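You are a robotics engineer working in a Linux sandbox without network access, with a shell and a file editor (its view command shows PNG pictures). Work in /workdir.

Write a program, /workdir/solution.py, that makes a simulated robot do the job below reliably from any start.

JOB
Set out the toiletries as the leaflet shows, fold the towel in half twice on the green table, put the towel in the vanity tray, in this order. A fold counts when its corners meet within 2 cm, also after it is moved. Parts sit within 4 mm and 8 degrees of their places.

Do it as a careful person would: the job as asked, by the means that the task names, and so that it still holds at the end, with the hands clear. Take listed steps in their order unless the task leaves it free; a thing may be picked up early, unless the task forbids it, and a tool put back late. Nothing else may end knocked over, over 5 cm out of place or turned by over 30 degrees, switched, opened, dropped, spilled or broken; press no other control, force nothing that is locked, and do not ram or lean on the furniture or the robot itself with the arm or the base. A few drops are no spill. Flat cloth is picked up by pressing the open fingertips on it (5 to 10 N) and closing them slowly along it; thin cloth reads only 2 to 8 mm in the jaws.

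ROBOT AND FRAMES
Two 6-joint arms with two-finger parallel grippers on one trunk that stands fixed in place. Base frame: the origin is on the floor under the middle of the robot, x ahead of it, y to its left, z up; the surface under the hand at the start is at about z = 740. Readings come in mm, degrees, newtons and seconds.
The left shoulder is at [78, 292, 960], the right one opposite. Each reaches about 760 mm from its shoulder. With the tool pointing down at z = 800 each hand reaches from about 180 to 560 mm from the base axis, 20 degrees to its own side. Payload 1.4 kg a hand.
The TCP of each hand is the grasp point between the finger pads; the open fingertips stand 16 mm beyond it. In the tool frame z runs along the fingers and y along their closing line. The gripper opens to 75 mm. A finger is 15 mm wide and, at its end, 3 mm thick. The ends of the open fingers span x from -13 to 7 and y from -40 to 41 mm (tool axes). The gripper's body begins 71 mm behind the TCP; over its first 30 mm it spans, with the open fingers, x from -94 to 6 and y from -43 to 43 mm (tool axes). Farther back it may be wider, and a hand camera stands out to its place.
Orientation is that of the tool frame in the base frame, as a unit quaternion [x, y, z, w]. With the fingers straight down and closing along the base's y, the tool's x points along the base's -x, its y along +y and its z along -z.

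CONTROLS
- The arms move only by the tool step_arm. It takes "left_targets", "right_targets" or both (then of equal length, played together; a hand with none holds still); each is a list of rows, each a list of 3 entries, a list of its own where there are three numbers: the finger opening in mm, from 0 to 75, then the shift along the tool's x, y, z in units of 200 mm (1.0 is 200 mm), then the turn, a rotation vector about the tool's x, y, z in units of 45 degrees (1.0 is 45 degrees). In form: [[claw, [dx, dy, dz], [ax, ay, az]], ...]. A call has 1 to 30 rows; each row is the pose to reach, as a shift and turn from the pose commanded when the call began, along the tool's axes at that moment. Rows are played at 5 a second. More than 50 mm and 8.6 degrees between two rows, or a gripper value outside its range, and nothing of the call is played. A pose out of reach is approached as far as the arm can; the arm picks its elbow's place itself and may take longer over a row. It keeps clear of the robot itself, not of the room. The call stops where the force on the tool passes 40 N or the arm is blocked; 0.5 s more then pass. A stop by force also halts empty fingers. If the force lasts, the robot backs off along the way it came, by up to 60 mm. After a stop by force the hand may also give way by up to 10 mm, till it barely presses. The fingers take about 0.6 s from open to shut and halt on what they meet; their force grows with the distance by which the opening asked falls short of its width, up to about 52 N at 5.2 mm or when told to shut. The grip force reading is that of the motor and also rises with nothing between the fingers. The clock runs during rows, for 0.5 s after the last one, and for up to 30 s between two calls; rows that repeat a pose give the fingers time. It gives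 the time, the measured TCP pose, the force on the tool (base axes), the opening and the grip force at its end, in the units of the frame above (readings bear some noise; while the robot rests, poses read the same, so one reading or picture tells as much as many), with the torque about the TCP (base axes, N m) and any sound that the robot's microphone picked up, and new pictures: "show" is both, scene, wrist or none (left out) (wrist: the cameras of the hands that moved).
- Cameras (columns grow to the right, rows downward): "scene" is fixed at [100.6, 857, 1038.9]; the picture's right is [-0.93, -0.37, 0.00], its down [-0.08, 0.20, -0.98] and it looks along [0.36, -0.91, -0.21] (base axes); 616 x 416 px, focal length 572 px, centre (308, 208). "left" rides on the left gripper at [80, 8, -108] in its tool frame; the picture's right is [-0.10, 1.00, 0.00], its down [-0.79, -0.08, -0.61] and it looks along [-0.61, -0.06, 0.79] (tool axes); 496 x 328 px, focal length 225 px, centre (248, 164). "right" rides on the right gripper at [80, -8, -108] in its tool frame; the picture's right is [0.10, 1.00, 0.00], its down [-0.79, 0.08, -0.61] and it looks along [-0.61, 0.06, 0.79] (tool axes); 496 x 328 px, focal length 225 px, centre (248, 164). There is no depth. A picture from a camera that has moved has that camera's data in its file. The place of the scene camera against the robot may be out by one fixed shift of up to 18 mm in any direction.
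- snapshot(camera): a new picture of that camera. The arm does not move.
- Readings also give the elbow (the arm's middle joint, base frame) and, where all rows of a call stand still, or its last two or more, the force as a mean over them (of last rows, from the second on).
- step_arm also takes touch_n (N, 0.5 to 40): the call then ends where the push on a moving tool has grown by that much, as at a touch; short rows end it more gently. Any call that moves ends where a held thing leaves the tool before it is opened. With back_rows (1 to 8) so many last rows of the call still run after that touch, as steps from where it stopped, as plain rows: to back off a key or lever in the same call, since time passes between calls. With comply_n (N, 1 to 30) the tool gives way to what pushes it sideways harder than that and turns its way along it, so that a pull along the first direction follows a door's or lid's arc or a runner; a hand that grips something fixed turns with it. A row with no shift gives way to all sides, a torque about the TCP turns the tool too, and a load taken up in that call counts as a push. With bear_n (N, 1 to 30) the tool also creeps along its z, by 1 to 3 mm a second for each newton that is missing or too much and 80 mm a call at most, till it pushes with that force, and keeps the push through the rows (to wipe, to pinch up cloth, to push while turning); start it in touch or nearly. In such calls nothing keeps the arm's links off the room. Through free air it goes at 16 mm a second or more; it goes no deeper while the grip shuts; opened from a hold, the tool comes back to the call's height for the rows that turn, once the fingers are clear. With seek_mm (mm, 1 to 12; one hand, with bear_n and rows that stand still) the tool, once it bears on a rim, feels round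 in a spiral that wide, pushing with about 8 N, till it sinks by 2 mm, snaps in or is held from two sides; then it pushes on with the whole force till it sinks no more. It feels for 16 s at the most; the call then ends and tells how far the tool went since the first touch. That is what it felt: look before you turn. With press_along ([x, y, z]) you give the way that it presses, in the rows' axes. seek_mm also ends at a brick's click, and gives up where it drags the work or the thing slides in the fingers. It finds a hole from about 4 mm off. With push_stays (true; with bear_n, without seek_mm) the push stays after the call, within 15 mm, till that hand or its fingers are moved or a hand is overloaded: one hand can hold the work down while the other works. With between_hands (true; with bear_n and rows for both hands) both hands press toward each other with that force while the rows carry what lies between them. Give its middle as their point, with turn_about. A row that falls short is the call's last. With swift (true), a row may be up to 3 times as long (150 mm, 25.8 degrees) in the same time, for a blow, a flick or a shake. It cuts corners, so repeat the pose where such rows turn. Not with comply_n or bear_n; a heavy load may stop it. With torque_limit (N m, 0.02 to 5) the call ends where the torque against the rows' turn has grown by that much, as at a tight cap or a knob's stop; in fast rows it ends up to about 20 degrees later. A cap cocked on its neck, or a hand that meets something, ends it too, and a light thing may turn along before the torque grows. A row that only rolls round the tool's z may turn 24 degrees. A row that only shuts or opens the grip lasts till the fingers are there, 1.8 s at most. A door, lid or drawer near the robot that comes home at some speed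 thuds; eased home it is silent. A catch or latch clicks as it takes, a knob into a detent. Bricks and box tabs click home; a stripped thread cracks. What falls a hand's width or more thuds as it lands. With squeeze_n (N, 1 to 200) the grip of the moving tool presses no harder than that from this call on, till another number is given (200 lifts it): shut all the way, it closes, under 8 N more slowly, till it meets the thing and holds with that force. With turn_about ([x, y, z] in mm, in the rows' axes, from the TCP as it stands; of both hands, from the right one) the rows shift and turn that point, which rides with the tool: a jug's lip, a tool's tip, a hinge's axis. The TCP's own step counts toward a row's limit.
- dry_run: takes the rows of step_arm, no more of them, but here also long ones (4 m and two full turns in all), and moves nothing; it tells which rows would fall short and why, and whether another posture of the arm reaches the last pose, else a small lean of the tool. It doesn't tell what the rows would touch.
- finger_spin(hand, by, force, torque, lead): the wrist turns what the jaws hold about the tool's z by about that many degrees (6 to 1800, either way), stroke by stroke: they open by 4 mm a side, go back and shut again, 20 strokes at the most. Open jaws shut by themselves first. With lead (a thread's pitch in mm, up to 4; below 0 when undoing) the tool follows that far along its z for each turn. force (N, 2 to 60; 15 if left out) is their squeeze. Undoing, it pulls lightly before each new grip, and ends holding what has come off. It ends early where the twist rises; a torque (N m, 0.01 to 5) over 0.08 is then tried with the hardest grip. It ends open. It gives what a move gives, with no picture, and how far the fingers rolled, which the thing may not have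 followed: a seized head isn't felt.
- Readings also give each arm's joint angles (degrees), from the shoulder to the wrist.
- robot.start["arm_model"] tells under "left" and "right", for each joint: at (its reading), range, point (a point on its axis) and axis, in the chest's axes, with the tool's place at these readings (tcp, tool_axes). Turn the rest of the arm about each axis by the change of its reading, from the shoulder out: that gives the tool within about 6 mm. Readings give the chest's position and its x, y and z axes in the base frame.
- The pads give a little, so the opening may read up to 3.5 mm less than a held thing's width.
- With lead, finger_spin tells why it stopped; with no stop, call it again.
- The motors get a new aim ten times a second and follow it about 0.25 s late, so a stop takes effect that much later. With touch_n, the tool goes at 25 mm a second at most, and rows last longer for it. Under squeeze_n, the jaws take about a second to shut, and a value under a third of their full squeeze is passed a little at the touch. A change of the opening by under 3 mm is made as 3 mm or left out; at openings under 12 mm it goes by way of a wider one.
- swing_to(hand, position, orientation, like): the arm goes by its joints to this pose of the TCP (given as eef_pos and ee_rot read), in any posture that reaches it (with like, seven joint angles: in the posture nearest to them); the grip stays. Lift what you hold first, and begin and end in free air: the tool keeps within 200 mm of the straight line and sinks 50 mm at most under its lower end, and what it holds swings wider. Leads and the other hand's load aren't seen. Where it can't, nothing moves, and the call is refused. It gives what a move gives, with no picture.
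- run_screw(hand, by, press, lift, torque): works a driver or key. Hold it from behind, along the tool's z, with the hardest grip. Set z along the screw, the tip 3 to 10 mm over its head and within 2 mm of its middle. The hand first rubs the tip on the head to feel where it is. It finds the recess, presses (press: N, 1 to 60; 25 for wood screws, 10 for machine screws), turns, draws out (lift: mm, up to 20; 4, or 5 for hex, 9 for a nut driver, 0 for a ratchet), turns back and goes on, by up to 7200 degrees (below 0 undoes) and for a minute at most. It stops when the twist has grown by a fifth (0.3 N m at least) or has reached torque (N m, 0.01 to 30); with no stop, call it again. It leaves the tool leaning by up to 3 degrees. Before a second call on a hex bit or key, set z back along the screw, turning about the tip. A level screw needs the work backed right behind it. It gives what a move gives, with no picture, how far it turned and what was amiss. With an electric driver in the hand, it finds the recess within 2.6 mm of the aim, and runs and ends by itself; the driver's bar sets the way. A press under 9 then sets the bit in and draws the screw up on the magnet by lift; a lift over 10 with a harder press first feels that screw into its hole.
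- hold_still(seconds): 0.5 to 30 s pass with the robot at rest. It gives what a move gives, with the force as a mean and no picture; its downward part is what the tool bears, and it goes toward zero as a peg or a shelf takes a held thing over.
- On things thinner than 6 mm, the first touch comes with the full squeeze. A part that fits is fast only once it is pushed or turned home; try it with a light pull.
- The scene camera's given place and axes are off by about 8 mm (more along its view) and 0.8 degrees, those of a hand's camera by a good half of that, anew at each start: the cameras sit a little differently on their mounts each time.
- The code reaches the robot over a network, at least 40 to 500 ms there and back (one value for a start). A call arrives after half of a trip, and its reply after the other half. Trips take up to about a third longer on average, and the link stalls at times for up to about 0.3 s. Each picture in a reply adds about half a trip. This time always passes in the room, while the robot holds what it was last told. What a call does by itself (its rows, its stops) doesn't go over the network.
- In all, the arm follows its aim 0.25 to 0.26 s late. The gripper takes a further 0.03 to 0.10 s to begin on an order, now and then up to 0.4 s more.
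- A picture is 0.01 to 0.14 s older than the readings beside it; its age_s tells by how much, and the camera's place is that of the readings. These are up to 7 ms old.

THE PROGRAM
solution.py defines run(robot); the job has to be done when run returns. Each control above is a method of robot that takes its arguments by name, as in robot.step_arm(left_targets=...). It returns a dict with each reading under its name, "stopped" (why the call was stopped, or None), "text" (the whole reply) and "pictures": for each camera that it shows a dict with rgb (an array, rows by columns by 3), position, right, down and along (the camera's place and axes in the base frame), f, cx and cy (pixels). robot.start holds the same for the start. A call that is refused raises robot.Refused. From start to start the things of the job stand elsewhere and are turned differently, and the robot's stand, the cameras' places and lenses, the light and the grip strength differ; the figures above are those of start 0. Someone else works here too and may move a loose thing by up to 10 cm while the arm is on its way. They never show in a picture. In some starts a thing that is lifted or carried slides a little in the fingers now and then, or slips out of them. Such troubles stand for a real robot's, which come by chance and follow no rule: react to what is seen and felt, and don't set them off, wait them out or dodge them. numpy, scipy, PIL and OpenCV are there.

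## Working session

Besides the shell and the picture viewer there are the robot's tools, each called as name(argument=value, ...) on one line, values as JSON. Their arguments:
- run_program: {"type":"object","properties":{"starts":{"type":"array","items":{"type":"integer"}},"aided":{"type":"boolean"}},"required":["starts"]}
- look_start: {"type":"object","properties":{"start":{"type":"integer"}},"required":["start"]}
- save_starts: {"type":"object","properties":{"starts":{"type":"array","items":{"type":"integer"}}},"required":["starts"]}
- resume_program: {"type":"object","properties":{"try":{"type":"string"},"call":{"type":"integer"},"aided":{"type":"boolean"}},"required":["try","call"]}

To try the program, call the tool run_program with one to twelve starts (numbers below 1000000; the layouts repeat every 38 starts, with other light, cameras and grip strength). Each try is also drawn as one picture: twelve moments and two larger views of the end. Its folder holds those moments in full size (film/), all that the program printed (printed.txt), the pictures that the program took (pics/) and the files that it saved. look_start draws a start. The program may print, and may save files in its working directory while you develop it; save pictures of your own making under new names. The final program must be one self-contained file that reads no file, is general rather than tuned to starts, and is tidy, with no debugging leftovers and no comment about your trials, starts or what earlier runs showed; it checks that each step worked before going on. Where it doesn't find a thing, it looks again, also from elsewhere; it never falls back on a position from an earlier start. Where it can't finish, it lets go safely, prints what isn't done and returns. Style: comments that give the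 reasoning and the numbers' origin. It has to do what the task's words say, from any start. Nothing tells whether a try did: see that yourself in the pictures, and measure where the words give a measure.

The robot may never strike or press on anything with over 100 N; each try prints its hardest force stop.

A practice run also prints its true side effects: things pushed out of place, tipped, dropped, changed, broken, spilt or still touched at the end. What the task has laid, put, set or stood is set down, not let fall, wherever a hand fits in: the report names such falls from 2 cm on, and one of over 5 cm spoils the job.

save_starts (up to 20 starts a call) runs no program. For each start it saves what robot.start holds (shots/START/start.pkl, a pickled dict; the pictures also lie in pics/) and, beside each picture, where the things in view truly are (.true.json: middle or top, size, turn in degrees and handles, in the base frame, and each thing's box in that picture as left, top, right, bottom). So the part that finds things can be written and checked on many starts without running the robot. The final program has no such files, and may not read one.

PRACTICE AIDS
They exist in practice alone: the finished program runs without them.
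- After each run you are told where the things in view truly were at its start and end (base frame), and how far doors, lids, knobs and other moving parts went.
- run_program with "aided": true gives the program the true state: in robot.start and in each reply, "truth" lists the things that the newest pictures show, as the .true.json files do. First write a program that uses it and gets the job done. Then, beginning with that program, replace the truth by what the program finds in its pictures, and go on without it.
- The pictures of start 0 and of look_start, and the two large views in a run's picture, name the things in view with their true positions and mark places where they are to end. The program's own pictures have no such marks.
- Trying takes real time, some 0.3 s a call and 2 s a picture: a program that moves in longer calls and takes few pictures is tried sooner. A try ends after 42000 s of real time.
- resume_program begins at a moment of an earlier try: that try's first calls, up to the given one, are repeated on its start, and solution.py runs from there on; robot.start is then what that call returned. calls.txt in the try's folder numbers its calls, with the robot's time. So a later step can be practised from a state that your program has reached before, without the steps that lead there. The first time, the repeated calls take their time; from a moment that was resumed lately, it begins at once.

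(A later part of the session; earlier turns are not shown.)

```bash
cd /workdir && cat src/20_view.py src/30_tray.py
```

```text
# ---------------------------------------------------------------- pictures

def camera_axes(picture):
    return turn(turn_of(np.c_[picture["right"], picture["down"], picture["along"]]))


def log_colour(rgb):
    """log(red / green) and log(blue / green): these hardly change in a shadow."""
    logs = np.log(cv2.GaussianBlur(rgb.astype(np.float32), (0, 0), 0.8) + 3)
    return logs[..., 0] - logs[..., 1], logs[..., 2] - logs[..., 1]


def table_colour(rgb):
    """The table's colour in one camera. All colours are measured against it,
    which takes out the cast of that camera and of the light."""
    red, blue = log_colour(rgb)
    green = (red + blue < -0.18) & (red < 0.04) & (red > -0.4) & (blue > -0.45) & (rgb[..., 1] > 45)
    return np.array([np.median(red[green]), np.median(blue[green])]) if green.any() else np.array([-0.19, -0.17])


class View:
    """One hand picture with the calibrated pose of its camera."""

    def __init__(self, arm, picture):
        self.arm, self.opening = arm, arm.opening
        self.f, self.middle = picture["f"], np.array([picture["cx"], picture["cy"]]) - 0.5
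        self.size = np.array(picture["rgb"].shape[1::-1])
        self.rgb = picture["rgb"] * np.exp([-arm.white[0], 0, -arm.white[1]]).astype(np.float32)
        self.light = self.rgb.mean(2)
        self.red, self.blue = log_colour(self.rgb)
        # The picture's own pose is given more finely than the joint readings.
        R = camera_axes(picture) @ arm.eye_axes.T
        read_p, read_R = arm.chain(arm.q)[:2]
        miss = np.r_[picture["position"] - R @ arm.eye - read_p[0], turn_of(R @ read_R[0].T)]
        self.q = arm.q + np.linalg.solve(arm.jacobian(arm.q)[0], miss) + arm.slack
        self.place()

    def place(self):
        """Work out the camera's pose and what its own hand hides, by the present calibration."""
        self.eye, self.axes = self.arm.camera(*self.arm.pose(self.q))
        finger = np.array([(7, 0, 15), (7, 3, 15), (-6, 0, 16), (6, 24, -60), (6, 28, -72), (6, 19, -45),
                           (6, 0, -72), (-94, 0, -58), (-94, 24, -72)], float)
        parts = [(finger + [0, self.opening / 2, 0]) * [1, side, 1] for side in (-1, 1)]
        parts.append(grid([-94.0, 6.0], [-45.0, 45.0], [-100.0, -63.0]).reshape(-1, 3))
        hand = np.zeros(self.light.shape, np.uint8)
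        for part in parts:
            cv2.fillConvexPoly(hand, cv2.convexHull(np.rint(self.project(part, *self.arm.mount())).astype(np.int32)), 1)
        self.free = cv2.dilate(hand, np.ones((5, 5), np.uint8)) == 0

    def project(self, points, eye=None, axes=None):
        local = (points - self.eye) @ self.axes if eye is None else (points - eye) @ axes
        return local[..., :2] / np.maximum(local[..., 2:], 1) * self.f + self.middle

    def rays(self, pixels):
        return at((pixels - self.middle) / self.f, 1.0) @ self.axes.T

    def hit(self, pixels, z):
        """Where the pixels' rays meet the level z."""
        rays = self.rays(pixels)
        return self.eye + rays * ((z - self.eye[2]) / np.minimum(rays[..., 2:], -1e-3))

    def sample(self, image, points):
        """What an image of this view shows at points in the room (0 outside the picture)."""
        return pick(image, self.project(points))

    def table(self):
        return self.free & (self.red < 0.11) & (self.red + self.blue < 0.16) & (self.light > 14)

    def wood(self):
        return self.free & (self.red > 0.37) & (self.blue < -0.08)


def pick(image, pixels):
    columns, rows = np.reshape(pixels, (-1, 2)).T
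    return ndimage.map_coordinates(np.asarray(image, np.float32), [rows, columns], order=1).reshape(pixels.shape[:-1])


def strongest(slopes, offsets):
    """For each row of slopes across an edge: where it peaks, to a fraction of a step, and how high."""
    rows, i = np.arange(len(slopes)), slopes[:, 1:-1].argmax(1) + 1
    before, peak, after = slopes[rows, i - 1], slopes[rows, i], slopes[rows, i + 1]
    fraction = np.clip(0.5 * (before - after) / (before - 2 * peak + after - 1e-9), -0.5, 0.5)
    proper = (peak >= np.maximum(before, after)) & (np.minimum(before, after) > 0)
    return offsets[i] + fraction * (offsets[1] - offsets[0]), peak * proper


# ---------------------------------------------------------------- the tray

# The tray's own frame: origin on the floor under its middle, x along the row of wells from the soap's
# toward the bottles', y from that row toward the towel's compartment. Sizes as measured on the tray.
TRAY_HALF = np.array([138.0, 142.0])
TRAY_TOP = TABLE_Z + 24
TRAY_FLOOR = TABLE_Z + 6
BAY_MIDDLE, BAY_HALF = np.array([0.0, 34.0]), np.array([130.0, 100.0])
WELL_Y = -104.0
ROUND_WELLS = [(110.0, 16.4), (60.0, 16.4), (10.0, 16.4), (-100.0, 24.6)]  # x, radius
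SQUARE_WELL_X, SQUARE_WELL_HALF = -40.0, np.array([12.3, 18.3])
BEVEL = 0.7  # rims are rounded, so their dark side shows this much wider


class Tray:
    """Where the tray stands."""

    def __init__(self, x, y, yaw):
        self.origin, self.yaw, self.axes = np.array([x, y, 0.0]), yaw, turn(yaw * UP)

    def to_room(self, points):
        return np.asarray(points) @ self.axes.T + self.origin

    def to_own(self, points):
        return (points - self.origin) @ self.axes


def tray_edges(eye, rough):
    """Points on the tray's edges that show well from `eye` (tray frame), the level direction toward their
    brighter or wooden side, and whether they stand against the table. The light comes from above, so
    tops are bright and walls dark; a wall seen nearly edge-on blurs two edges and is left out."""
    points, sides, outer = [], [], []

    def add(xy, side, z, shows, outline=False):
        points.append(at(xy, z)[shows])
        sides.append(at(side, 0.0)[shows])
        outer.append(np.full(shows.sum(), outline))

    def facing(xy, normal):
        return ((eye[:2] - xy) * normal).sum(1) / (eye[2] - TRAY_TOP)

    def rectangle(middle, half, count):
        normal = np.repeat([[1, 0], [0, 1], [-1, 0], [0, -1]], count, 0)
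        along = np.tile(np.linspace(-1, 1, count + 2)[1:-1], 4)[:, None] * normal[:, ::-1]
        return middle + (normal + along) * half, normal

    xy, out = rectangle(0, TRAY_HALF, 28)
    add(xy, -out, TRAY_TOP, facing(xy, out) < -0.02, True)
    add(xy, -out, TABLE_Z, facing(xy, out) > (-0.02 if rough else 0.3), True)
    if rough:  # from far off, only the outline cannot be mistaken for another edge
        return np.concatenate(points), np.concatenate(sides), np.concatenate(outer)
    add(xy, -out, TRAY_TOP, facing(xy, out) > 0.3)
    for middle, half, count in ((BAY_MIDDLE, BAY_HALF, 24), ([SQUARE_WELL_X, WELL_Y], SQUARE_WELL_HALF, 4)):
        xy, out = rectangle(middle, half + BEVEL, count)
        add(xy, out, TRAY_TOP, facing(xy, -out) > 0.25)
    out = heading(np.arange(0, 360, 18))[:, :2]
    for x, radius in ROUND_WELLS:
        xy = [x, WELL_Y] + (radius + BEVEL) * out
        add(xy, out, TRAY_TOP, (facing(xy, -out) > 0.25) | (radius < 20))  # the deep wells are dark all round
    return np.concatenate(points), np.concatenate(sides), np.concatenate(outer)


class TrayFit:
    """The camera's pose in the tray's frame, found by laying the tray's edges on those of a picture."""

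    def __init__(self, view, tray, reaches=(20, 12, 8, 6, 4, 2.5, 2), trust=0.05):
        self.view = view
        eye, axes = tray.to_own(view.eye), tray.axes.T @ view.axes
        warmth = view.rgb[..., 0] - view.rgb[..., 1]

        def camera(x):  # turns are in fifths of a degree, about a millimetre on the table
            return eye + x[:3], turn(x[3:6] / 5) @ axes

        x = np.zeros(7)
        for reach in reaches:
            points, sides, outer = tray_edges(camera(x)[0], reach > 10)
            pixels = view.project(points, *camera(x))
            along = unit(view.project(points + np.cross(sides, UP), *camera(x)) - pixels)
            across = view.project(points + sides, *camera(x)) - pixels
            across = unit(across - along * (across * along).sum(1, keepdims=True))
            offsets = np.arange(-reach - 3, reach + 3.1, 0.5)
            lines = pixels[:, None] + offsets[:, None] * across[:, None]
            values = np.where(outer[:, None], pick(warmth, lines), pick(view.light, lines))
            slopes = ndimage.gaussian_filter1d(values, 1.5, axis=1, order=1)[:, 5:-5]
            red, free = pick(view.red, lines), pick(view.free, lines) > 0.9
            beyond = np.where(outer[:, None], red[:, :-10] < 0.17, red[:, :-10] > 0.3)
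            found, height = strongest(slopes * (beyond & (red[:, 10:] > 0.3) & free[:, 10:] & free[:, :-10]),
                                      offsets[5:-5])
            seen = height > 0.8
            points, across, inner = points[seen], across[seen], ~outer[seen]
            edge = pixels[seen] + found[seen, None] * across

            def misses(x):  # blur moves a light-to-dark edge toward the dark, by about 0.3 px
                miss = ((view.project(points, *camera(x)) - edge) * across).sum(1) + inner * (x[6] - 0.3)
                return np.r_[miss, trust * x[:6], 3 * x[6]]

            x, J, miss = robust_fit(misses, x, len(points), max(reach / 6, 0.4))
        self.eye, self.axes = camera(x)
        self.spread = 0.4 ** 2 * np.linalg.inv(J.T @ J)[:6, :6]
        agree = np.abs(miss) < 0.7
        wells = (np.abs(points[:, 1] - WELL_Y) < 28) & (np.abs(points[:, 0]) < 130)
        self.count, self.wells = agree.sum(), (agree & wells).sum()
        self.good = self.count > max(50, 0.7 * len(agree)) and self.wells > max(16, 0.6 * wells.sum())

    def tray(self):
        """Where the tray stands if the view's own pose is right."""
        R = self.view.axes @ self.axes.T
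        middle = self.view.hit(self.view.project(TRAY_TOP * UP, self.eye, self.axes), TRAY_TOP)
        return Tray(middle[0], middle[1], bearing(R[:, 0]))


def robust_fit(misses, x, count, scale, rounds=5):
    """Gauss-Newton steps in which the first `count` misses weigh less the farther they exceed `scale`."""
    for _ in range(rounds):
        miss = misses(x)
        weight = np.ones(len(miss))
        weight[:count] = (1 + (miss[:count] / scale) ** 2) ** -0.5
        J = np.array([misses(x + 0.01 * step) - miss for step in np.eye(len(x))]).T / 0.01 * weight[:, None]
        x = x - np.linalg.lstsq(J, miss * weight, rcond=None)[0]
    return x, J, misses(x)[:count]


def spot_tray(view):
    """The best place for a tray-sized square of wood with green around it, and its score (1 is perfect)."""
    cells = grid(np.arange(100, 950, 8.0), np.arange(-750, 750, 8.0))
    wood, table = (view.sample(image, at(cells, TRAY_TOP - 8)) for image in (view.wood(), view.table()))
    around = at(grid(*[np.arange(-272, 273, 8.0)] * 2), 0.0)
    best = []
    for yaw in range(-45, 45, 5):
        out = np.abs(around @ turn(yaw * UP)).max(2)
        inside, ring = (out < 140).astype(np.float32), ((out > 140) & (out < 190)).astype(np.float32)
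        score = (cv2.filter2D(wood, -1, inside - ring, borderType=cv2.BORDER_CONSTANT)
                 + cv2.filter2D(table, -1, 0.5 * ring - inside, borderType=cv2.BORDER_CONSTANT))
        best.append((score.max() / (inside + 0.5 * ring).sum(), *cells.reshape(-1, 2)[score.argmax()], yaw))
    return max(best)


def find_tray(view):
    """Fit the tray with no guess. Its outline is nearly square, so the wells tell which way it faces."""
    score, x, y, yaw = spot_tray(view)
    if score < 0.2:
        return None
    fit = max((TrayFit(view, Tray(x, y, yaw + quarter)) for quarter in (0, 90, 180, -90)), key=lambda f: f.wells)
    return fit if fit.good else None


# ---------------------------------------------------------------- calibration

# Likely sizes of Arm.errors: the wrist's joints are read worst.
ERROR_SIZES = np.array([0.6, 0.8, 0.8, 3, 3, 3, 10, 6, 6, 0.4, 0.4, 0.4, 5, 5, 5])


def fingertip_pixels(views):
    """The open fingers are the only thing that stays put and dark in all of a hand's pictures."""
    mean = np.mean([view.rgb.max(2) for view in views], 0)
    arm, tips = views[0].arm, []
    for column, row in views[0].project(TIP_MARKS, arm.eye, arm.eye_axes).astype(int):
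        window = mean[row - 30:row + 35, column - 35:column + 35]
        dark = cv2.resize(window, None, fx=4, fy=4) < (np.percentile(window, 2) + np.percentile(window, 60)) / 2
        labels = ndimage.label(dark)[0]
        rows, columns = np.nonzero(labels == np.bincount(labels[-1], minlength=2)[1:].argmax() + 1)
        if not len(rows):
            raise Failure("the fingers do not show in the %s camera" % arm.name)
        tips.append([column - 35.5 + (columns[rows < rows.min() + 10].mean() + 0.5) / 4, row - 30.5 + rows.min() / 4])
    return np.array(tips)


def adjust(tray, fits, tips):
    """Choose the arms' errors and the tray's place that best explain all fits and fingertip pixels."""
    arms = list(dict.fromkeys(fit.view.arm for fit in fits))
    own = {arm: [fit for fit in fits if fit.view.arm is arm] for arm in arms}
    # What the model leaves unexplained: about 0.4 mm and 0.08 degrees a view.
    weights = {arm: np.array([np.linalg.inv(np.linalg.cholesky(fit.spread + 0.4 ** 2 * np.eye(6))) for fit in own[arm]])
               for arm in arms}

    def misses(x):
        place, seen, rest = Tray(*x[:3]), [], []
        for arm, errors in zip(arms, x[3:].reshape(-1, 15)):
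            arm.errors = errors
            eyes, axes = arm.camera(*arm.pose(np.array([fit.view.q for fit in own[arm]])))
            turns = turn_of(place.axes.T @ axes @ np.array([fit.axes.T for fit in own[arm]]))
            seen.append(apply(weights[arm], np.c_[place.to_own(eyes) - [fit.eye for fit in own[arm]], 5 * turns]))
            rest.append(errors / ERROR_SIZES)
            if arm in tips:
                rest.append((own[arm][0].view.project(TIP_MARKS, *arm.mount()) - tips[arm]).ravel() / 0.4)
        return np.concatenate([np.concatenate(seen).ravel()] + rest)

    x = np.concatenate([[*tray.origin[:2], tray.yaw]] + [arm.errors for arm in arms])
    for scale in (30, 3):
        x, _, miss = robust_fit(misses, x, 6 * len(fits), scale, rounds=4)
    if len(tips) == 2: note("adjust", norm(miss.reshape(-1, 6)), x)  #dbg
    for fit in fits:
        fit.view.place()
    return Tray(*x[:3])


def calibration_postures(view, tray, count):
    """Postures of the view's arm that show the tray and between them tell most about the arm's errors."""
    arm = view.arm
    q = np.random.default_rng(0).uniform([-40, -5, 45, 20, 55, -85], [40, 55, 125, 84, 125, 85], (12000, 6))
    q[:, 0] += arm.axes[0, 2] * bearing(tray.origin - arm.base)
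    p, R = arm.pose(q)
    balls = hand_balls(OPEN)
    room = p[:, None] + balls[:, :3] @ R.transpose(0, 2, 1)
    own = tray.to_own(room)
    # The room is not mapped yet: stay high, short of the leaflet, near the tray and off the other arm.
    safe = ((room[..., 2] - balls[:, 3] > 885) & (own[..., 0] < 110) & (own[..., 1] - balls[:, 3] > -260)
            & (room[..., 0] > 190) & (room[..., 1] * np.sign(arm.base[1]) > -130)).all(1)
    marks = tray.to_room(at(grid([-120, -40, 40, 120], [-130, -80, 30, 130]).reshape(-1, 2), TRAY_TOP))

    def pixels(q):
        eyes, axes = arm.camera(*arm.pose(q))
        return view.project(marks, eyes[:, None], axes)

    q = q[safe]
    shown = pick(view.free, pixels(q))
    keep = shown.mean(1) >= min(0.75, np.sort(shown.mean(1))[-60:].min(initial=1))
    q, shown = q[keep], shown[keep]
    errors, before, slopes = arm.errors, pixels(q), []
    for step in np.diag(0.1 * ERROR_SIZES):
        arm.errors = errors + step
        slopes.append((10 * (pixels(q) - before) * shown[..., None]).reshape(len(q), -1))
    arm.errors = errors
    gains = np.einsum("ink,jnk->nij", slopes, slopes)
    known, chosen = np.eye(15), []
    for _ in range(min(count, len(q))):
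        worth = np.linalg.slogdet(known + gains)[1]
        worth[chosen] = -np.inf
        chosen.append(worth.argmax())
        known = known + gains[chosen[-1]]
    return sorted(q[chosen], key=lambda angles: angles[5])


def calibrate(body):
    """Find the tray and use it as the gauge for both arms. Returns it and the views taken."""
    views, first = [], None
    for arm in body.arms:
        body.anchor(arm)
    for left, right in ((25, 25), (0, 45), (50, 5), (-25, 20)):
        body.swing({body.left: PARKED + [left, 0, 0, 0, 0, 0], body.right: PARKED + [right, 0, 0, 0, 0, 0]})
        views += [body.look(arm) for arm in body.arms]
        first = max(filter(None, map(find_tray, views[-2:])), key=lambda fit: fit.wells, default=None)
        if first and first.wells > 35:
            break
    else:
        raise Failure("the vanity tray was not found")
    fits, tips = [first], {}
    tray = adjust(first.tray(), fits, tips)
    for arm in sorted(body.arms, key=lambda arm: arm is not first.view.arm):
        own = [view for view in views if view.arm is arm]
        for q in calibration_postures(own[0], tray, 7):
            body.swing({other: q if other is arm else PARKED for other in body.arms})
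            own.append(body.look(arm))
            views.append(own[-1])
            fit = TrayFit(own[-1], tray)
            note("cal view", arm.name, q, fit.count, fit.wells, fit.good)  #dbg
            fit = fit if fit.good else find_tray(own[-1])
            if fit and abs(wrap(fit.tray().yaw - tray.yaw)) < 30:
                fits.append(fit)
                tray = adjust(tray, fits, tips)
        if sum(fit.view.arm is arm for fit in fits) < 3:
            raise Failure("the %s camera could not measure the tray" % arm.name)
        tips[arm] = fingertip_pixels(own)
        tray = adjust(tray, fits, tips)
    for view in views:
        view.place()
    return tray, views
```

```bash
cd /workdir && cat src/40_room.py src/60_towel.py
```

```text
# ---------------------------------------------------------------- the room

CRUISE = 900.0  # a hand at this height passes over everything on the table but the leaflet
PLINTH = np.array([125.0, 390.0, 855.0])  # upper front corner of the plate that the arms stand on


class Chart:
    """A grid of square cells on the level, for maps."""

    def __init__(self, low, high, step):
        self.low, self.step = np.array(low[:2], float), step
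        self.cells = grid(np.arange(low[0], high[0], step), np.arange(low[1], high[1], step))

    def read(self, image, points):
        return pick(image, ((points[..., :2] - self.low) / self.step)[..., ::-1])

    def hull(self, mask):
        corners = cv2.convexHull(np.argwhere(mask)[:, ::-1].astype(np.int32))
        return cv2.fillConvexPoly(np.zeros(mask.shape, np.uint8), corners, 1) > 0

    def depth(self, mask):
        """How far each cell lies inside the mask; below zero outside."""
        return (ndimage.distance_transform_edt(mask) - ndimage.distance_transform_edt(~mask)
                + np.where(mask, -0.5, 0.5)) * self.step


def largest(mask):
    labels = ndimage.label(mask)[0]
    return labels == np.bincount(labels.ravel(), minlength=2)[1:].argmax() + 1


class Room:
    """Where the table is, what stands on it, and how the hands get about without meeting anything."""

    def __init__(self, body, tray, views):
        self.body, self.tray = body, tray
        self.chart = Chart([-400, -850], [1300, 1300], 5.0)
        self.green = self.seen = 0
        self.things = {}  # name: balls (x, y, z, radius)
        self.add(views)
        for arm in body.arms:  # look on toward the table's ends, as far as the way is known to be free
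            for swung in (-20, -45, -70, -95):
                q = PARKED + [swung, 0, 0, 0, 0, 0]
                p, R = arm.pose(q)
                if self.clearance(arm, p, R) < 20 or self.chart.read(self.table, p - 250 * R[:, 0]) < 0:
                    break
                body.swing({arm: q})
                views.append(body.look(arm))
                self.add(views[-1:])

    def add(self, views):
        chart, cells = self.chart, at(self.chart.cells, TABLE_Z)
        for view in views:
            green = ndimage.binary_opening(view.table() & (np.hypot(view.red, view.blue) < 0.12), iterations=2)
            self.green = self.green + (view.sample(green, cells) > 0.5)
            self.seen = self.seen + (view.sample(view.free, cells) > 0.5)
        own = self.tray.to_own(cells)[..., :2]
        tray = (np.abs(own) < TRAY_HALF + 4).all(-1)
        top = largest((self.green > 0) | tray)
        top = chart.hull(top & (self.green >= np.maximum(2, 0.8 * self.seen)))
        # Behind the tray, whatever hides the table is the leaflet's stand. Beyond the table there may be
        # walls, except on the robot's side.
        stand = top & (own[..., 0] > TRAY_HALF[0] + 4) & (self.green < np.maximum(1, 0.25 * self.seen))
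        stand = ndimage.binary_opening(stand, np.ones((9, 9)))
        shoulders = np.min([norm(chart.cells - arm.base[:2]) for arm in self.body.arms], 0) < 130
        self.air = chart.depth(chart.hull(top | shoulders) & ~stand)
        self.table = chart.depth(top & ~stand)
        self.bare = chart.depth(top & ~stand & ~tray)

    def clearance(self, arm, p, R, gap=OPEN, ignore=()):
        """For each pose, how far the hand stays from everything. The fingers may touch table and tray."""
        balls = hand_balls(gap)
        centres, radii = p[..., None, :] + balls[:, :3] @ np.swapaxes(R, -1, -2), balls[:, 3]
        beside = norm(np.maximum(np.abs(self.tray.to_own(centres)) - [*TRAY_HALF, TRAY_TOP], 0))
        ground = np.minimum(beside, centres[..., 2] - TABLE_Z)
        plinth = norm(np.maximum(np.maximum(centres, centres * [1, -1, 1]) - PLINTH, 0))
        room = np.minimum.reduce([self.chart.read(self.air, centres), plinth, np.where(radii > 12, ground, np.inf)])
        others = [placed_balls(other) for other in self.body.arms if other is not arm]
        others = np.concatenate(others + [b for name, b in self.things.items() if name not in ignore])
        near = (norm(centres[..., None, :] - others[:, :3]) - others[:, 3]).min(-1)
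        return (np.minimum(room, near) - radii).min(-1)

    def best_pose(self, arm, p, R, cost, gap=OPEN, ignore=(), margin=8.0):
        """The index of the cheapest of these poses that is in reach and clear, or None."""
        p = np.broadcast_to(p, (len(R), 3))
        order = np.argsort(cost)
        for some in np.array_split(order, len(order) // 60 + 1):
            some = some[self.clearance(arm, p[some], R[some], gap, ignore) > margin]
            reached = arm.solve(p[some], R[some], margin=5.0)[1] if len(some) else []
            if any(reached):
                return some[reached][0]
        return None

    def travel(self, arm, p, R, height=CRUISE):
        """Go to a pose by way of the cruising height."""
        stops = [arm.q]
        for place, axes in (arm.pose(), (p, R)):
            if place[2] < height - 10 and norm((arm.pose()[0] - p)[:2]) > 30:
                stops.append(arm.solve(at(place, height), axes)[0])
        self.body.swing({arm: np.array(stops[1:] + [arm.solve(p, R)[0]])})

    def look_at(self, arm, point, distance, side=0.0):
        """Take a picture of a point from as steeply above as the arm reaches, `side` degrees to the left of that."""
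        yaw, pitch, lean, share = grid(np.arange(-45, 46, 15), np.arange(-15, 61, 5), [0, 0.5, 1],
                                       [0.8, 0.9, 1, 1.2]).reshape(-1, 4).T
        R = tool(bearing(point - arm.base) + yaw, pitch, -side * lean)
        # The line of sight through the middle of the strip that the fingers leave free: 17 degrees off the tool's z.
        p = point - apply(R, arm.mount()[0] + distance * share[:, None] * [-0.29, 0.0, 0.96])
        cost = np.abs(pitch + 12) + 0.3 * np.abs(yaw) + 80 * np.abs(share - 1) + (2 * abs(side) + 1) * (1 - lean)
        best = self.best_pose(arm, p, R, cost + 1e3 * (p[:, 2] < TABLE_Z + 60), arm.gap, margin=15.0)
        if best is None:
            return None
        self.travel(arm, p[best], R[best])
        return self.body.look(arm)

    def park(self, *arms):
        """Draw the hands in, swung as far to their own sides as there is room."""
        for arm in arms:
            q = PARKED + np.outer(np.arange(-30, 21, 5), [1, 0, 0, 0, 0, 0])
            p, R = arm.pose(q)
            best = np.minimum(self.clearance(arm, p, R), 30).argmax()
            if np.abs(arm.q - q[best]).max() > 3:
                self.travel(arm, p[best], R[best])


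def placed_balls(arm):
    """Balls that fill out a hand and its forearm where they are now."""
    (p, R), joints, balls = arm.pose(), arm.chain(arm.q)[2][0], hand_balls(arm.gap)
    balls = balls[(balls[:, 3] > 10) | (balls[:, 2] > 0)]
    return np.r_[np.c_[p + balls[:, :3] @ R.T, balls[:, 3] + 15], np.c_[np.linspace(joints[2], joints[3], 5), [65] * 5]]


# ---------------------------------------------------------------- the towel

SIZE = np.array([395.0, 277.0])
CLOTH = 5.0  # its thickness
PINCH = np.array([2.0, 0.0, 16.0])  # where the shut fingertips meet the table (tool axes)


class Outline:
    """The towel as seen from above: what no picture shows to be bare table."""

    def __init__(self, room, views, around):
        self.views, self.chart = views, Chart(around[:2] - 420, around[:2] + 420, 2.0)
        cells = at(self.chart.cells, TABLE_Z + CLOTH)
        seen = sum(view.sample(view.free, cells) > 0.9 for view in views)
        bare = sum(view.sample(view.table(), cells) > 0.5 for view in views)
        rest = (bare <= 0.3 * seen) & (room.chart.read(room.bare, cells) > 3)
        self.mask = largest(ndimage.binary_opening(rest & (seen > 0), np.ones((13, 13))))
        self.mask = ndimage.binary_dilation(self.mask, iterations=30,
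                                            mask=ndimage.binary_opening(rest & (seen > 0), iterations=1))
        self.mask = ndimage.binary_fill_holes(self.mask)
        self.unseen = cells[ndimage.binary_dilation(self.mask, iterations=2) & rest & (seen < 2)]
        self.points = cells[self.mask]
        self.middle = self.points.mean(0)
        self.cover = len(self.points) * self.chart.step ** 2 / SIZE.prod()
        ring = max(cv2.findContours(self.mask.astype(np.uint8), cv2.RETR_EXTERNAL, cv2.CHAIN_APPROX_NONE)[0], key=len)
        ring = ndimage.gaussian_filter1d(cells[ring[:, 0, 1], ring[:, 0, 0]], 1.2, axis=0, mode="wrap")
        way = np.r_[0, np.cumsum(norm(np.diff(ring, axis=0)))]
        # The rim runs anticlockwise in steps of 4 mm.
        self.rim = rim = between(ring, np.interp(np.arange(0, way[-1], 4), way, np.arange(len(way))))
        self.normals = np.cross(unit(np.roll(rim, -2, 0) - np.roll(rim, 2, 0)), UP)
        self.bends = wrap(bearing(np.roll(rim, -9, 0) - np.roll(rim, -2, 0))
                          - bearing(np.roll(rim, 2, 0) - np.roll(rim, 9, 0)))

    def frame(self, size):
        """The rectangle of this size that holds the outline and shares most edge with it: corners, anticlockwise
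        and starting with a long side."""
        shifts, best = np.arange(-120, 121, 2.0), []
        for yaw in np.arange(0, 180, 1.5):
            axes = turn(yaw * UP)[:, :2]
            own = ((self.rim - self.middle) @ axes)[..., None] - shifts
            out = np.abs(own) - size[:, None] / 2
            facing = np.sign(own) * (self.normals @ axes)[..., None] > 0.96
            score = (facing / (1 + (out / 6) ** 2) - np.clip(out - 6, 0, 20) / 10).sum(0) - 0.1 * np.abs(shifts)
            best.append((score.max(1).sum(), yaw, *shifts[score.argmax(1)]))
        _, yaw, *shift = max(best)
        return self.middle + (shift + size / 2 * [[-1, -1], [1, -1], [1, 1], [-1, 1]]) @ turn(yaw * UP)[:, :2].T


class Towel:
    def __init__(self, room):
        self.room, self.body, self.arm = room, room.body, room.body.left
        hidden = (room.bare > 10) & (room.seen > 1) & (room.green <= 0.2 * room.seen)
        self.middle = at(room.chart.cells.reshape(-1, 2)[room.chart.depth(hidden).argmax()], TABLE_Z)

    def survey(self):
        if self.arm.gap:
            self.body.grip(self.arm, 0)
        views = list(filter(None, (self.room.look_at(self.arm, self.middle, 430, side) for side in (-14, 14))))
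        for _ in range(3):
            outline = Outline(self.room, views, self.middle)
            if len(outline.unseen) < 30:
                break
            spot = outline.unseen[norm(outline.unseen - outline.middle).argmax()]
            views += filter(None, [self.room.look_at(self.arm, (spot + outline.middle) / 2, 430)])
        self.middle = outline.middle
        shot(self.room, outline)  #dbg
        return outline

    def misplacement(self, corners):
        """How badly rectangles lie: off the bare table, or where the arm works poorly."""
        middle = corners.mean(-2, keepdims=True)
        marks = np.concatenate([corners, (corners + np.roll(corners, 1, -2)) / 2], -2)
        bare, radius = self.room.chart.read(self.room.bare, marks), norm((marks - self.arm.base)[..., :2])
        cost = (np.maximum(30 - bare, 0) ** 2 / 80 + np.maximum(radius - 560, 0) ** 2 / 1200
                + np.maximum(260 - radius, 0) ** 2 / 300).sum(-1)
        askew = wrap(bearing(corners[..., 1, :] - corners[..., 0, :]) - bearing(middle[..., 0, :] - self.arm.base) - 90, 180)
        return cost + askew ** 2 / 150

    def best_stroke(self, outline, corners, tired):
        """The straight stroke (from, to) that promises to open most of what the outline lacks of its frame."""
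        ways, middle = heading(np.arange(0, 360, 15.0)), outline.middle
        lack = np.maximum((corners @ ways.T).max(0) - (outline.rim @ ways.T).max(0) - 6, 0)
        ends = (outline.rim @ ways.T).argmax(0)
        sharp = ndimage.maximum_filter1d(outline.bends, 5, mode="wrap")[ends] > 75
        inner = outline.points[outline.chart.depth(outline.mask)[outline.mask] > 20]
        inner = inner[self.within_reach(inner)]
        ahead, aside = (inner - middle) @ ways.T, (inner - middle) @ np.cross(ways, UP).T
        which = np.tile(np.repeat(np.arange(len(ways)), 5), 2)
        start = inner[np.repeat(np.r_[ahead.argmax(0), (ahead - np.abs(aside)).argmax(0)], 5)]
        way = heading(bearing(start - middle) + np.tile([-50, -25, 0, 25, 50], 2 * len(ways)))
        pushed = np.maximum((outline.rim @ way.T).max(0) - (start * way).sum(1) - 50, 0)
        centre, turned, unrolled = np.tile(middle, (len(start), 1)), np.zeros(len(start)), 0.0
        best = (-np.inf, None, None)
        for length in np.arange(20, 341, 20.0):
            # A sheet dragged at one point turns as a body would whose radius of gyration is 130 mm.
            lever = start + (length - 10) * way - centre
            spin = np.cross(lever, 20 * way) / (130 ** 2 + norm(lever)[:, None] ** 2)
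            shift = 20 * way - np.cross(spin, lever)
            centre, turned = centre + shift, turned + np.degrees(spin[:, 2])
            # What is tucked under at the trailing side sticks to the table and unrolls at half the speed.
            outward = heading(bearing(ways) + turned[:, None])
            moves = shift[:, None] + np.cross(spin[:, None], 180 * outward)
            back = -(moves * outward).sum(2)
            unrolled = unrolled + back / 2 * (back > 0.8 * norm(moves))
            gain = np.minimum(lack, np.maximum(unrolled - 15, 0)).sum(1) / 4
            gain += np.minimum(lack[which], length / 2) * np.where(sharp[which], 1.0, 0.2) * (pushed < 20)
            gain *= np.prod([1 - 0.7 * np.maximum(way @ old, 0) ** 8 for old in tired] or [1], 0)
            after = centre[:, None] + (corners - middle) @ turn(turned[:, None] * UP).transpose(0, 2, 1)
            worth = gain - 0.5 * self.misplacement(after) - 0.2 * pushed - 0.02 * length
            worth[~self.within_reach(start + length * way)] = -np.inf
            i = worth.argmax()
            if worth[i] > best[0]:
                best = worth[i], start[i], start[i] + length * way[i]
                why = gain[i], self.misplacement(corners), self.misplacement(after)[i], pushed[i], turned[i]  #dbg
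        note("stroke", np.array(why), "lack", lack.max())  #dbg
        return best[0] + 0.5 * self.misplacement(corners), best[1], best[2]

    def within_reach(self, points):
        radius = norm((points - self.arm.base)[..., :2])
        return (radius > 210) & (radius < 630) & (self.room.chart.read(self.room.bare, points) > 30)

    def spread(self):
        tired, before = [], 0.0
        for _ in range(14):
            outline = self.survey()
            corners = outline.frame(SIZE)
            for a, b in zip(corners, np.roll(corners, 1, 0)): mark(a, (255, 255, 255), to=b)  #dbg
            flat = norm(corners[:, None] - outline.rim).min(1).max() < 16 and outline.cover > 0.93
            tired = tired[-3:] if outline.cover < before + 0.03 else []
            worth, start, end = self.best_stroke(outline, corners, tired)
            if flat and worth < 4:
                return outline, corners
            mark(start, (0, 255, 255), "%.0f" % worth, to=end)  #dbg
            self.stroke(start, end)
            tired, before = tired + [unit(end - start)], outline.cover
            self.middle = corners.mean(0) + 0.7 * (end - start)
        raise Failure("the towel could not be spread out")

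    def stroke(self, start, end):
        self.slide(np.linspace(start, end, 3), press=2.0, gap=26.0)

    def hand_at(self, point, yaw, gap, freedom=45):
        """The pose that puts the fingertips at a point, as upright and as near to a yaw as the arm reaches."""
        off, pitch = grid(np.arange(-freedom, freedom + 1, 7.5), np.arange(0, 76, 4)).reshape(-1, 2).T
        R = tool(yaw + off, pitch)
        p = point - R @ PINCH
        best = self.room.best_pose(self.arm, p, R, 0.5 * pitch + np.abs(off), gap, margin=6.0)
        if best is None:
            raise Failure("a part of the towel is out of reach")
        return p[best], R[best]

    def pinch(self, point, closing, gap=55.0, press=5.0):
        """Press the open fingertips on the cloth and shut them slowly along the bearing `closing`."""
        arm, outward = self.arm, bearing(point - self.arm.base)
        p, R = self.hand_at(at(point, TABLE_Z + 3), outward + wrap(closing + 90 - outward, 180), gap, 90)
        self.room.travel(arm, p + 90 * UP, R)
        self.body.move(arm, (p + 60 * UP, R, gap), (p, R), speed=90)
        try:
            self.body.grip(arm, 0, rows=12, press=press)
        except Slipped:
            pass
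        note("pinch", point, "tips", arm.pose()[0] + arm.pose()[1] @ PINCH, "closing", closing, bearing(R[:, 1]), "pitch", np.degrees(np.arccos(-R[2, 2])), "gap", arm.opening, arm.force)  #dbg
        return arm.opening > 1

    def slide(self, points, swivel=0.0, press=3.0, gap=OPEN, closing=None):
        """Lay the open fingertips on the cloth at the first point and take it along through the others."""
        arm = self.arm
        outward = bearing((points[0] + points[-1]) / 2 - arm.base) - swivel / 2
        yaw = outward if closing is None else outward + wrap(closing + 90 - outward, 180)
        poses = [self.hand_at(at(point, TABLE_Z + 3), yaw + part, gap)
                 for point, part in zip(points, np.linspace(0, swivel, len(points)))]
        p, R = poses[0]
        self.room.travel(arm, p + 90 * UP, R)
        self.body.move(arm, (p + 60 * UP, R, gap), (p, R), speed=90)
        self.body.move(arm, *poses[1:], speed=90, press=press)
        note("slid", points[-1], "tips", arm.pose()[0] + arm.pose()[1] @ PINCH, arm.force, bearing(arm.pose()[1][:, 1]) - bearing(R[:, 1]))  #dbg
        self.rise()

    def carry(self, points, swivel=0.0, speed=120.0):
        """Lead the fingertips through points, turning by `swivel` on the way."""
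        yaws = bearing(self.arm.pose()[1][:, 1]) - 90 + np.linspace(0, swivel, len(points) + 1)[1:]
        self.body.move(self.arm, *[self.hand_at(point, yaw, 0, 90) for point, yaw in zip(points, yaws)], speed=speed)

    def let_go(self, gap=40.0):
        self.body.grip(self.arm, gap, rows=3)
        self.rise()

    def rise(self):
        p, R = self.arm.pose()
        self.body.move(self.arm, (at(p, TABLE_Z + 120), R))
```

```bash
cd /workdir && cat src/dev.py exp/e9.py build.py rp.py shots.py both.py ed.py
```

```text
# ======== development only
import pickle as _pickle, time as _time, traceback as _tb, zlib as _zlib
_LOG = []; _NOTES = []; _T = {}
def note(*a):
    s = ' '.join(np.array2string(x, precision=1 if np.abs(x).max(initial=0) > 30 else 2, suppress_small=True, max_line_width=400).replace('\n', '') if isinstance(x, np.ndarray) else ('%.2f' % x if isinstance(x, (float, np.floating)) else str(x)) for x in a)
    _NOTES.append('[%d] %s' % (len(_LOG) - 1, s))
def truth(name):
    return _T.get(name)
def _keep(r):
    r = dict(r)
    for t in r.get('truth') or []:
        _T[t['name'] + ('_top' if 'top' in t else '')] = t
    r['pictures'] = {k: dict(v, rgb=cv2.imencode('.png', v['rgb'])[1]) for k, v in r.get('pictures', {}).items()}
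    return r
class _Logged:
    def __init__(s, robot):
        s._r = robot; s.start = robot.start; s.Refused = robot.Refused; _LOG.append(('start', {}, _keep(robot.start)))
    def __getattr__(s, n):
        def f(**k):
            _snap()
            try: r = getattr(s._r, n)(**k)
            except s.Refused as e:
                _LOG.append((n, k, str(e))); note('REFUSED', n, str(e)); raise
            _LOG.append((n, k, _keep(r)))
            extra = [x + ': ' + str(r[x]) for x in r if not x.startswith(('left_', 'right_', 'chest', 'left joints', 'right joints')) and x not in ('stopped', 'text', 'time_s', 'truth', 'pictures', 'taken')]
            if extra: note('   >>', n, *extra)
            return r
        return f
_run = run
def run(robot):
    t = _time.time(); c = _time.process_time()
    try: _run(_Logged(robot))
    except Exception:
        note(_tb.format_exc()); print(_tb.format_exc()[-300:])
    note('real', _time.time() - t, 'cpu', _time.process_time() - c)
    _dump_state(); _pickle.dump(_LOG, open('log.pkl', 'wb')); open('notes.txt', 'w').write('\n'.join(_NOTES) + '\n')

def _unpack(r):
    return dict(r, pictures={k: dict(v, rgb=cv2.imdecode(v['rgb'], 1)) for k, v in r['pictures'].items()})
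class _Replay:
    class Refused(Exception): pass
    def __init__(s, d): s.L = _pickle.load(open('/workdir/runs/%s/log.pkl' % d, 'rb')); s.i = 0; s.start = _unpack(s.L[0][2])
    def __getattr__(s, n):
        def f(**k):
            s.i += 1; assert s.L[s.i][0] == n
            if isinstance(s.L[s.i][2], str): raise s.Refused(s.L[s.i][2])
            _LOG.append(s.L[s.i]); _keep(dict(s.L[s.i][2], pictures={}))
            return _unpack(s.L[s.i][2])
        return f
def mine(tray, p):
    """true base coordinates -> the program's frame"""
    t = truth('vanity tray_top')
    return tray.to_room((np.array(p) - at(t['top'], 0)) @ turn((t['yaw'] + 90) * UP) + [0, 34, 0])
_KEPT = {}; _SNAPS = {}
def keep(**k): _KEPT.update(k)
def _snap():
    import copy
    if 'body' in _KEPT: _SNAPS[len(_LOG) - 1] = [copy.deepcopy(a.__dict__) for a in _KEPT['body'].arms]
def _dump_state():
    _snap()
    _pickle.dump((_SNAPS, {k: (type(v).__name__, {a: b for a, b in v.__dict__.items() if isinstance(b, (np.ndarray, float, int, str, bool, np.floating))}) for k, v in _KEPT.items() if k != 'body'}), open('state.pkl', 'wb'))
def resume(robot, d, call):
    """body and kept objects as they were after that call of that try"""
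    snaps, objs = _pickle.load(open('/workdir/runs/%s/state.pkl' % d, 'rb'))
    L = _pickle.load(open('/workdir/runs/%s/log.pkl' % d, 'rb'))
    del _LOG[:]; _T.clear()
    for e in L[:call + 1]:
        _LOG.append(e if len(_LOG) == 0 or isinstance(e[2], str) else (e[0], e[1], dict(e[2], pictures={})))
        if not isinstance(e[2], str): _keep(dict(e[2], pictures={}))
    body = Body.__new__(Body); body.robot = robot; body.arms = []
    for s in snaps[call]:
        a = Arm.__new__(Arm); a.__dict__.update(s); a.read(robot.start); body.arms.append(a)
    body.left, body.right = body.arms
    out = {}
    for k, (c, s) in objs.items():
        o = globals()[c].__new__(globals()[c]); o.__dict__.update(s); out[k] = o
    keep(body=body, **out)
    return body, out
def ortho(views, cells, z=745.):
    ims = []
    for v in views:
        m = v.project(at(cells, z)).astype(np.float32)
        ims.append(cv2.remap(v.rgb * v.free[..., None], m, None, cv2.INTER_LINEAR))
    ims = np.array(ims); w = (ims[..., 1:2] > 5) * ims[..., 1:2] ** 2
    return (ims * w).sum(0) / (w.sum(0) + 1e-6)
def corners_true(tray):
    t = truth('towel')
    return mine(tray, t['own_corners']) if t and truth('vanity tray_top') else np.zeros((0, 3))
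_SHOTS = []
def shot(room, o):
    """picture of the work area in the tray's frame, 2 mm a pixel"""
    cells = room.tray.to_room(at(grid(np.arange(300, -300, -2.), np.arange(1000, 20, -2.)), 745.))
    im = np.clip(ortho(o.views, cells) * [0.83, 1, 0.85], 0, 255).astype(np.uint8)
    cs = cv2.findContours((o.chart.read(o.mask, cells) > .5).astype(np.uint8), cv2.RETR_LIST, cv2.CHAIN_APPROX_NONE)[0]
    for c in cs: im[c[::4, 0, 1], c[::4, 0, 0]] = (0, 0, 255)
    _SHOTS.append([len(_LOG) - 1, im, room.tray])
    C = corners_true(room.tray)
    for i, c in enumerate(C): mark(c, (255, 0, 0), '%d:%d' % (i, c[2] - 740))
    cv2.putText(im, '%d %.2f' % (len(_LOG) - 1, o.cover), (4, 14), 0, 0.5, (255, 255, 0))
    note('shot', len(o.views), 'cover', o.cover, C.round(), truth('towel') and truth('towel')['lies_open'])
    _save_shot()
def _px(p):
    o = _SHOTS[-1][2].to_own(at(p, 0.)); return (int(round((1000 - o[1]) / 2)), int(round((300 - o[0]) / 2)))
def _save_shot(): cv2.imwrite('shot%04d.png' % _SHOTS[-1][0], _SHOTS[-1][1][..., ::-1])
def mark(p, colour=(255, 255, 0), text='', to=None):
    if not _SHOTS: return
    im = _SHOTS[-1][1]; cv2.circle(im, _px(p), 2, colour, -1)
    if to is not None: cv2.line(im, _px(p), _px(to), colour, 1)
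    if text: cv2.putText(im, text, (_px(p)[0] + 3, _px(p)[1] - 3), 0, 0.35, colour)
    _save_shot()
def prepare(robot):
    body = Body(robot); keep(body=body)
    tray, views = calibrate(body)
    room = Room(body, tray, views); keep(tray=tray, room=room)
    room.park(body.right)
    return room
def resume_room(robot, d, call):
    body, K = resume(robot, d, call); room = K['room']; room.body = body; room.tray = K['tray']; room.things = {}
    room.chart = Chart([-400, -850], [1300, 1300], 5.0)
    return room
def st(room, tag, *cams):
    for c in cams or ('scene',): room.body.robot.snapshot(camera=c)
    L = room.body.left; t = truth('towel')
    note(tag, corners_true(room.tray).round(), t['lies_open'], t['top_z'], 'gap', L.opening, 'tips', L.pose()[0] + L.pose()[1] @ PINCH)
    return corners_true(room.tray)
def run(robot):
    import os
    S = int(os.getcwd().split('start')[-1])
    room = prepare(robot); T = Towel(room); tray = room.tray
    def drag(g, e):
        if T.pinch(g, bearing(e - g)):
            try: T.carry([at(g, 760), at(e, 760), at(e, 750)])
            except Slipped: pass
        T.let_go()
    if S >= 38: T.stroke = drag
    o, F = T.spread()
    note('sides', norm(corners_true(tray) - np.roll(corners_true(tray), 1, 0)))
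    a, b = (F[0] + F[3]) / 2, (F[1] + F[2]) / 2
    if a[1] < b[1]: a, b = b, a
    d = unit(b - a); along = S % 2
    g = a + (18 if along else 8) * d
    T.pinch(g, bearing(d) + 90 * along)
    g = at(g, 748); e = at(b - 18 * d, 755)
    st(room, 'held', 'left', 'scene')
    for h in (170, 100):
        path = [g + t * (e - g) + UP * h * min(1, 1.15 * (1 - abs(2 * t - 1))) for t in np.linspace(0, 1, 9)]
        for i in (1, 3, 5, 7):
            T.carry(path[i:i + 2]); st(room, 'h %d %d' % (h, i), *(('left', 'scene') if i == 7 else ()))
        if h == 170:
            T.carry(path[-2::-1] + [g - 20 * d]); st(room, 'back')
    T.let_go(); T.middle = b - 100 * d; T.survey()
"""build.py [exp file] | build.py final"""
import sys,glob
arg=sys.argv[1] if len(sys.argv)>1 else None
src=''.join(open(f).read() for f in sorted(glob.glob('/workdir/src/[0-9]*.py')))
if arg=='final':
    src=''.join(l for l in src.splitlines(True) if not l.rstrip().endswith('#dbg')).rstrip()+'\n'
else:
    if arg: src+=open(arg).read()
    src+=open('/workdir/src/dev.py').read()
compile(src,'solution.py','exec')
open('/workdir/solution.py','w').write(src)
"""offline helpers: load the sources and replay a logged try"""
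import glob,pickle,sys,numpy as np,cv2
from PIL import Image
np.set_printoptions(linewidth=200,suppress=True,precision=2)
for _f in sorted(glob.glob('/workdir/src/[0-9]*.py')): exec(compile(open(_f).read(),_f,'exec'))
if 'run' not in globals(): run=None
exec(open('/workdir/src/dev.py').read())
NOTES=_NOTES
class End(BaseException): pass
def unpack(r):
    return dict(r,pictures={k:dict(v,rgb=cv2.imdecode(v['rgb'],1)) for k,v in r['pictures'].items()})
def load(d): return pickle.load(open(glob.glob(f'/workdir/runs/{d}/log.pkl')[0],'rb'))
class Replay:
    class Refused(Exception): pass
    def __init__(s,d,stop=None): s.L=load(d); s.i=0; s.start=unpack(s.L[0][2]); s.stop=stop or len(s.L)
    def __getattr__(s,n):
        def f(**k):
            s.i+=1
            if s.i>=min(len(s.L),s.stop+1) or s.L[s.i][0]!=n: raise End(f'{s.i} {n}')
            r=s.L[s.i][2]
            if isinstance(r,str): raise s.Refused(r)
            return unpack(r)
        return f
def sheet(ims,out='v/a.png',cols=4,scale=1):
    ims=[cv2.resize(np.ascontiguousarray(i),None,fx=scale,fy=scale,interpolation=cv2.INTER_CUBIC if scale>1 else cv2.INTER_AREA) for i in ims]
    h=max(i.shape[0] for i in ims);w=max(i.shape[1] for i in ims)
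    M=np.zeros((h*-(-len(ims)//cols),w*min(cols,len(ims)),3),np.uint8)
    for k,i in enumerate(ims): M[k//cols*h:k//cols*h+i.shape[0],k%cols*w:k%cols*w+i.shape[1]]=i
    Image.fromarray(M).save('/workdir/'+out)
def label(im,t):
    im=np.ascontiguousarray(im).copy(); cv2.putText(im,str(t),(4,14),0,0.5,(255,255,0)); return im
def pics(d,lo=0,hi=10**9,cam=None):
    return [label(p['rgb'],f'{i} {c}') for i,(n,k,r) in enumerate(load(d)) if lo<=i<=hi and not isinstance(r,str) for c,p in unpack(r)['pictures'].items() if cam in(None,c)]
def views_of(d,lo=0,hi=10**9,cam=None):
    """{call: View} rebuilt from the state snapshots"""
    snaps,objs=pickle.load(open(f'/workdir/runs/{d}/state.pkl','rb')); out={}
    for i,(n,k,r) in enumerate(load(d)):
        if not lo<=i<=hi or isinstance(r,str) or i not in snaps: continue
        for c,p in unpack(r)['pictures'].items():
            if c=='scene' or cam not in(None,c): continue
            a=Arm.__new__(Arm); a.__dict__.update(snaps[i-1 if i-1 in snaps else i][c=='right']); out[i]=View(a,p); out[i].raw=p['rgb']
    return out
def tray_of(d):
    t=Tray(0,0,0); t.__dict__.update(pickle.load(open(f'/workdir/runs/{d}/state.pkl','rb'))[1]['tray'][1]); return t
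def truth_at(d,call):
    _T.clear()
    for n,k,r in load(d)[:call+1]:
        if not isinstance(r,str): _keep(dict(r,pictures={}))
"""shots.py cols scale pattern... : montage of the towel shots"""
import sys,glob,cv2,numpy as np
cols,scale=int(sys.argv[1]),float(sys.argv[2]); rows=[]
for pat in sys.argv[3:]:
    pat,*rng=pat.split(':'); lo,hi=(int(rng[0]),int(rng[1])) if rng else (0,10**6)
    for d in sorted(glob.glob('/workdir/runs/'+pat)):
        ims=[cv2.resize(cv2.imread(f),None,fx=scale,fy=scale,interpolation=cv2.INTER_AREA) for f in sorted(glob.glob(d+'/shot*.png')) if lo<=int(f[-8:-4])<=hi]
        if not ims: continue
        cv2.putText(ims[0],d.split('/')[-1],(4,32),0,0.5,(255,255,255))
        ims+=[ims[0]*0]*(-len(ims)%cols)
        rows+=[np.hstack(ims[i:i+cols]) for i in range(0,len(ims),cols)]
cv2.imwrite('/workdir/v/a.png',np.vstack(rows)); print(np.vstack(rows).shape)
"""both.py run lo hi cols scale [cams]: shots and the pictures taken while the fingers held something / scene pictures"""
from rp import *
d=glob.glob('/workdir/runs/'+sys.argv[1])[0]; lo,hi,cols=map(int,sys.argv[2:5]); sc=float(sys.argv[5]); cams=sys.argv[6:] or ['scene','left']
L=load(d.split('/')[-1]); items=[]
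for i,(n,k,r) in enumerate(L):
    if lo<=i<=hi and n=='snapshot' and r['pictures'] and k['camera'] in cams and (k['camera']=='scene' or (i+1<len(L) and L[i+1][1].get('camera')=='scene')):
        items.append((i,label(cv2.resize(unpack(r)['pictures'][k['camera']]['rgb'],(490,328)),i)))
items+=[(int(f[-8:-4]),np.array(Image.open(f))) for f in glob.glob(d+'/shot*.png') if lo<=int(f[-8:-4])<=hi]
sheet([im for _,im in sorted(items,key=lambda t:t[0])],cols=cols,scale=sc)
def sub(f,*pairs):
    f='/workdir/'+f; s=open(f).read()
    for a,b in zip(pairs[::2],pairs[1::2]):
        assert s.count(a)==1,(s.count(a),a)
        s=s.replace(a,b)
    open(f,'w').write(s)
def between(f,a,b,new):
    f='/workdir/'+f; s=open(f).read(); assert s.count(a)==1,(s.count(a),a); i=s.index(a); j=s.index(b,i) if b else len(s)
    open(f,'w').write(s[:i]+new+s[j:])
```

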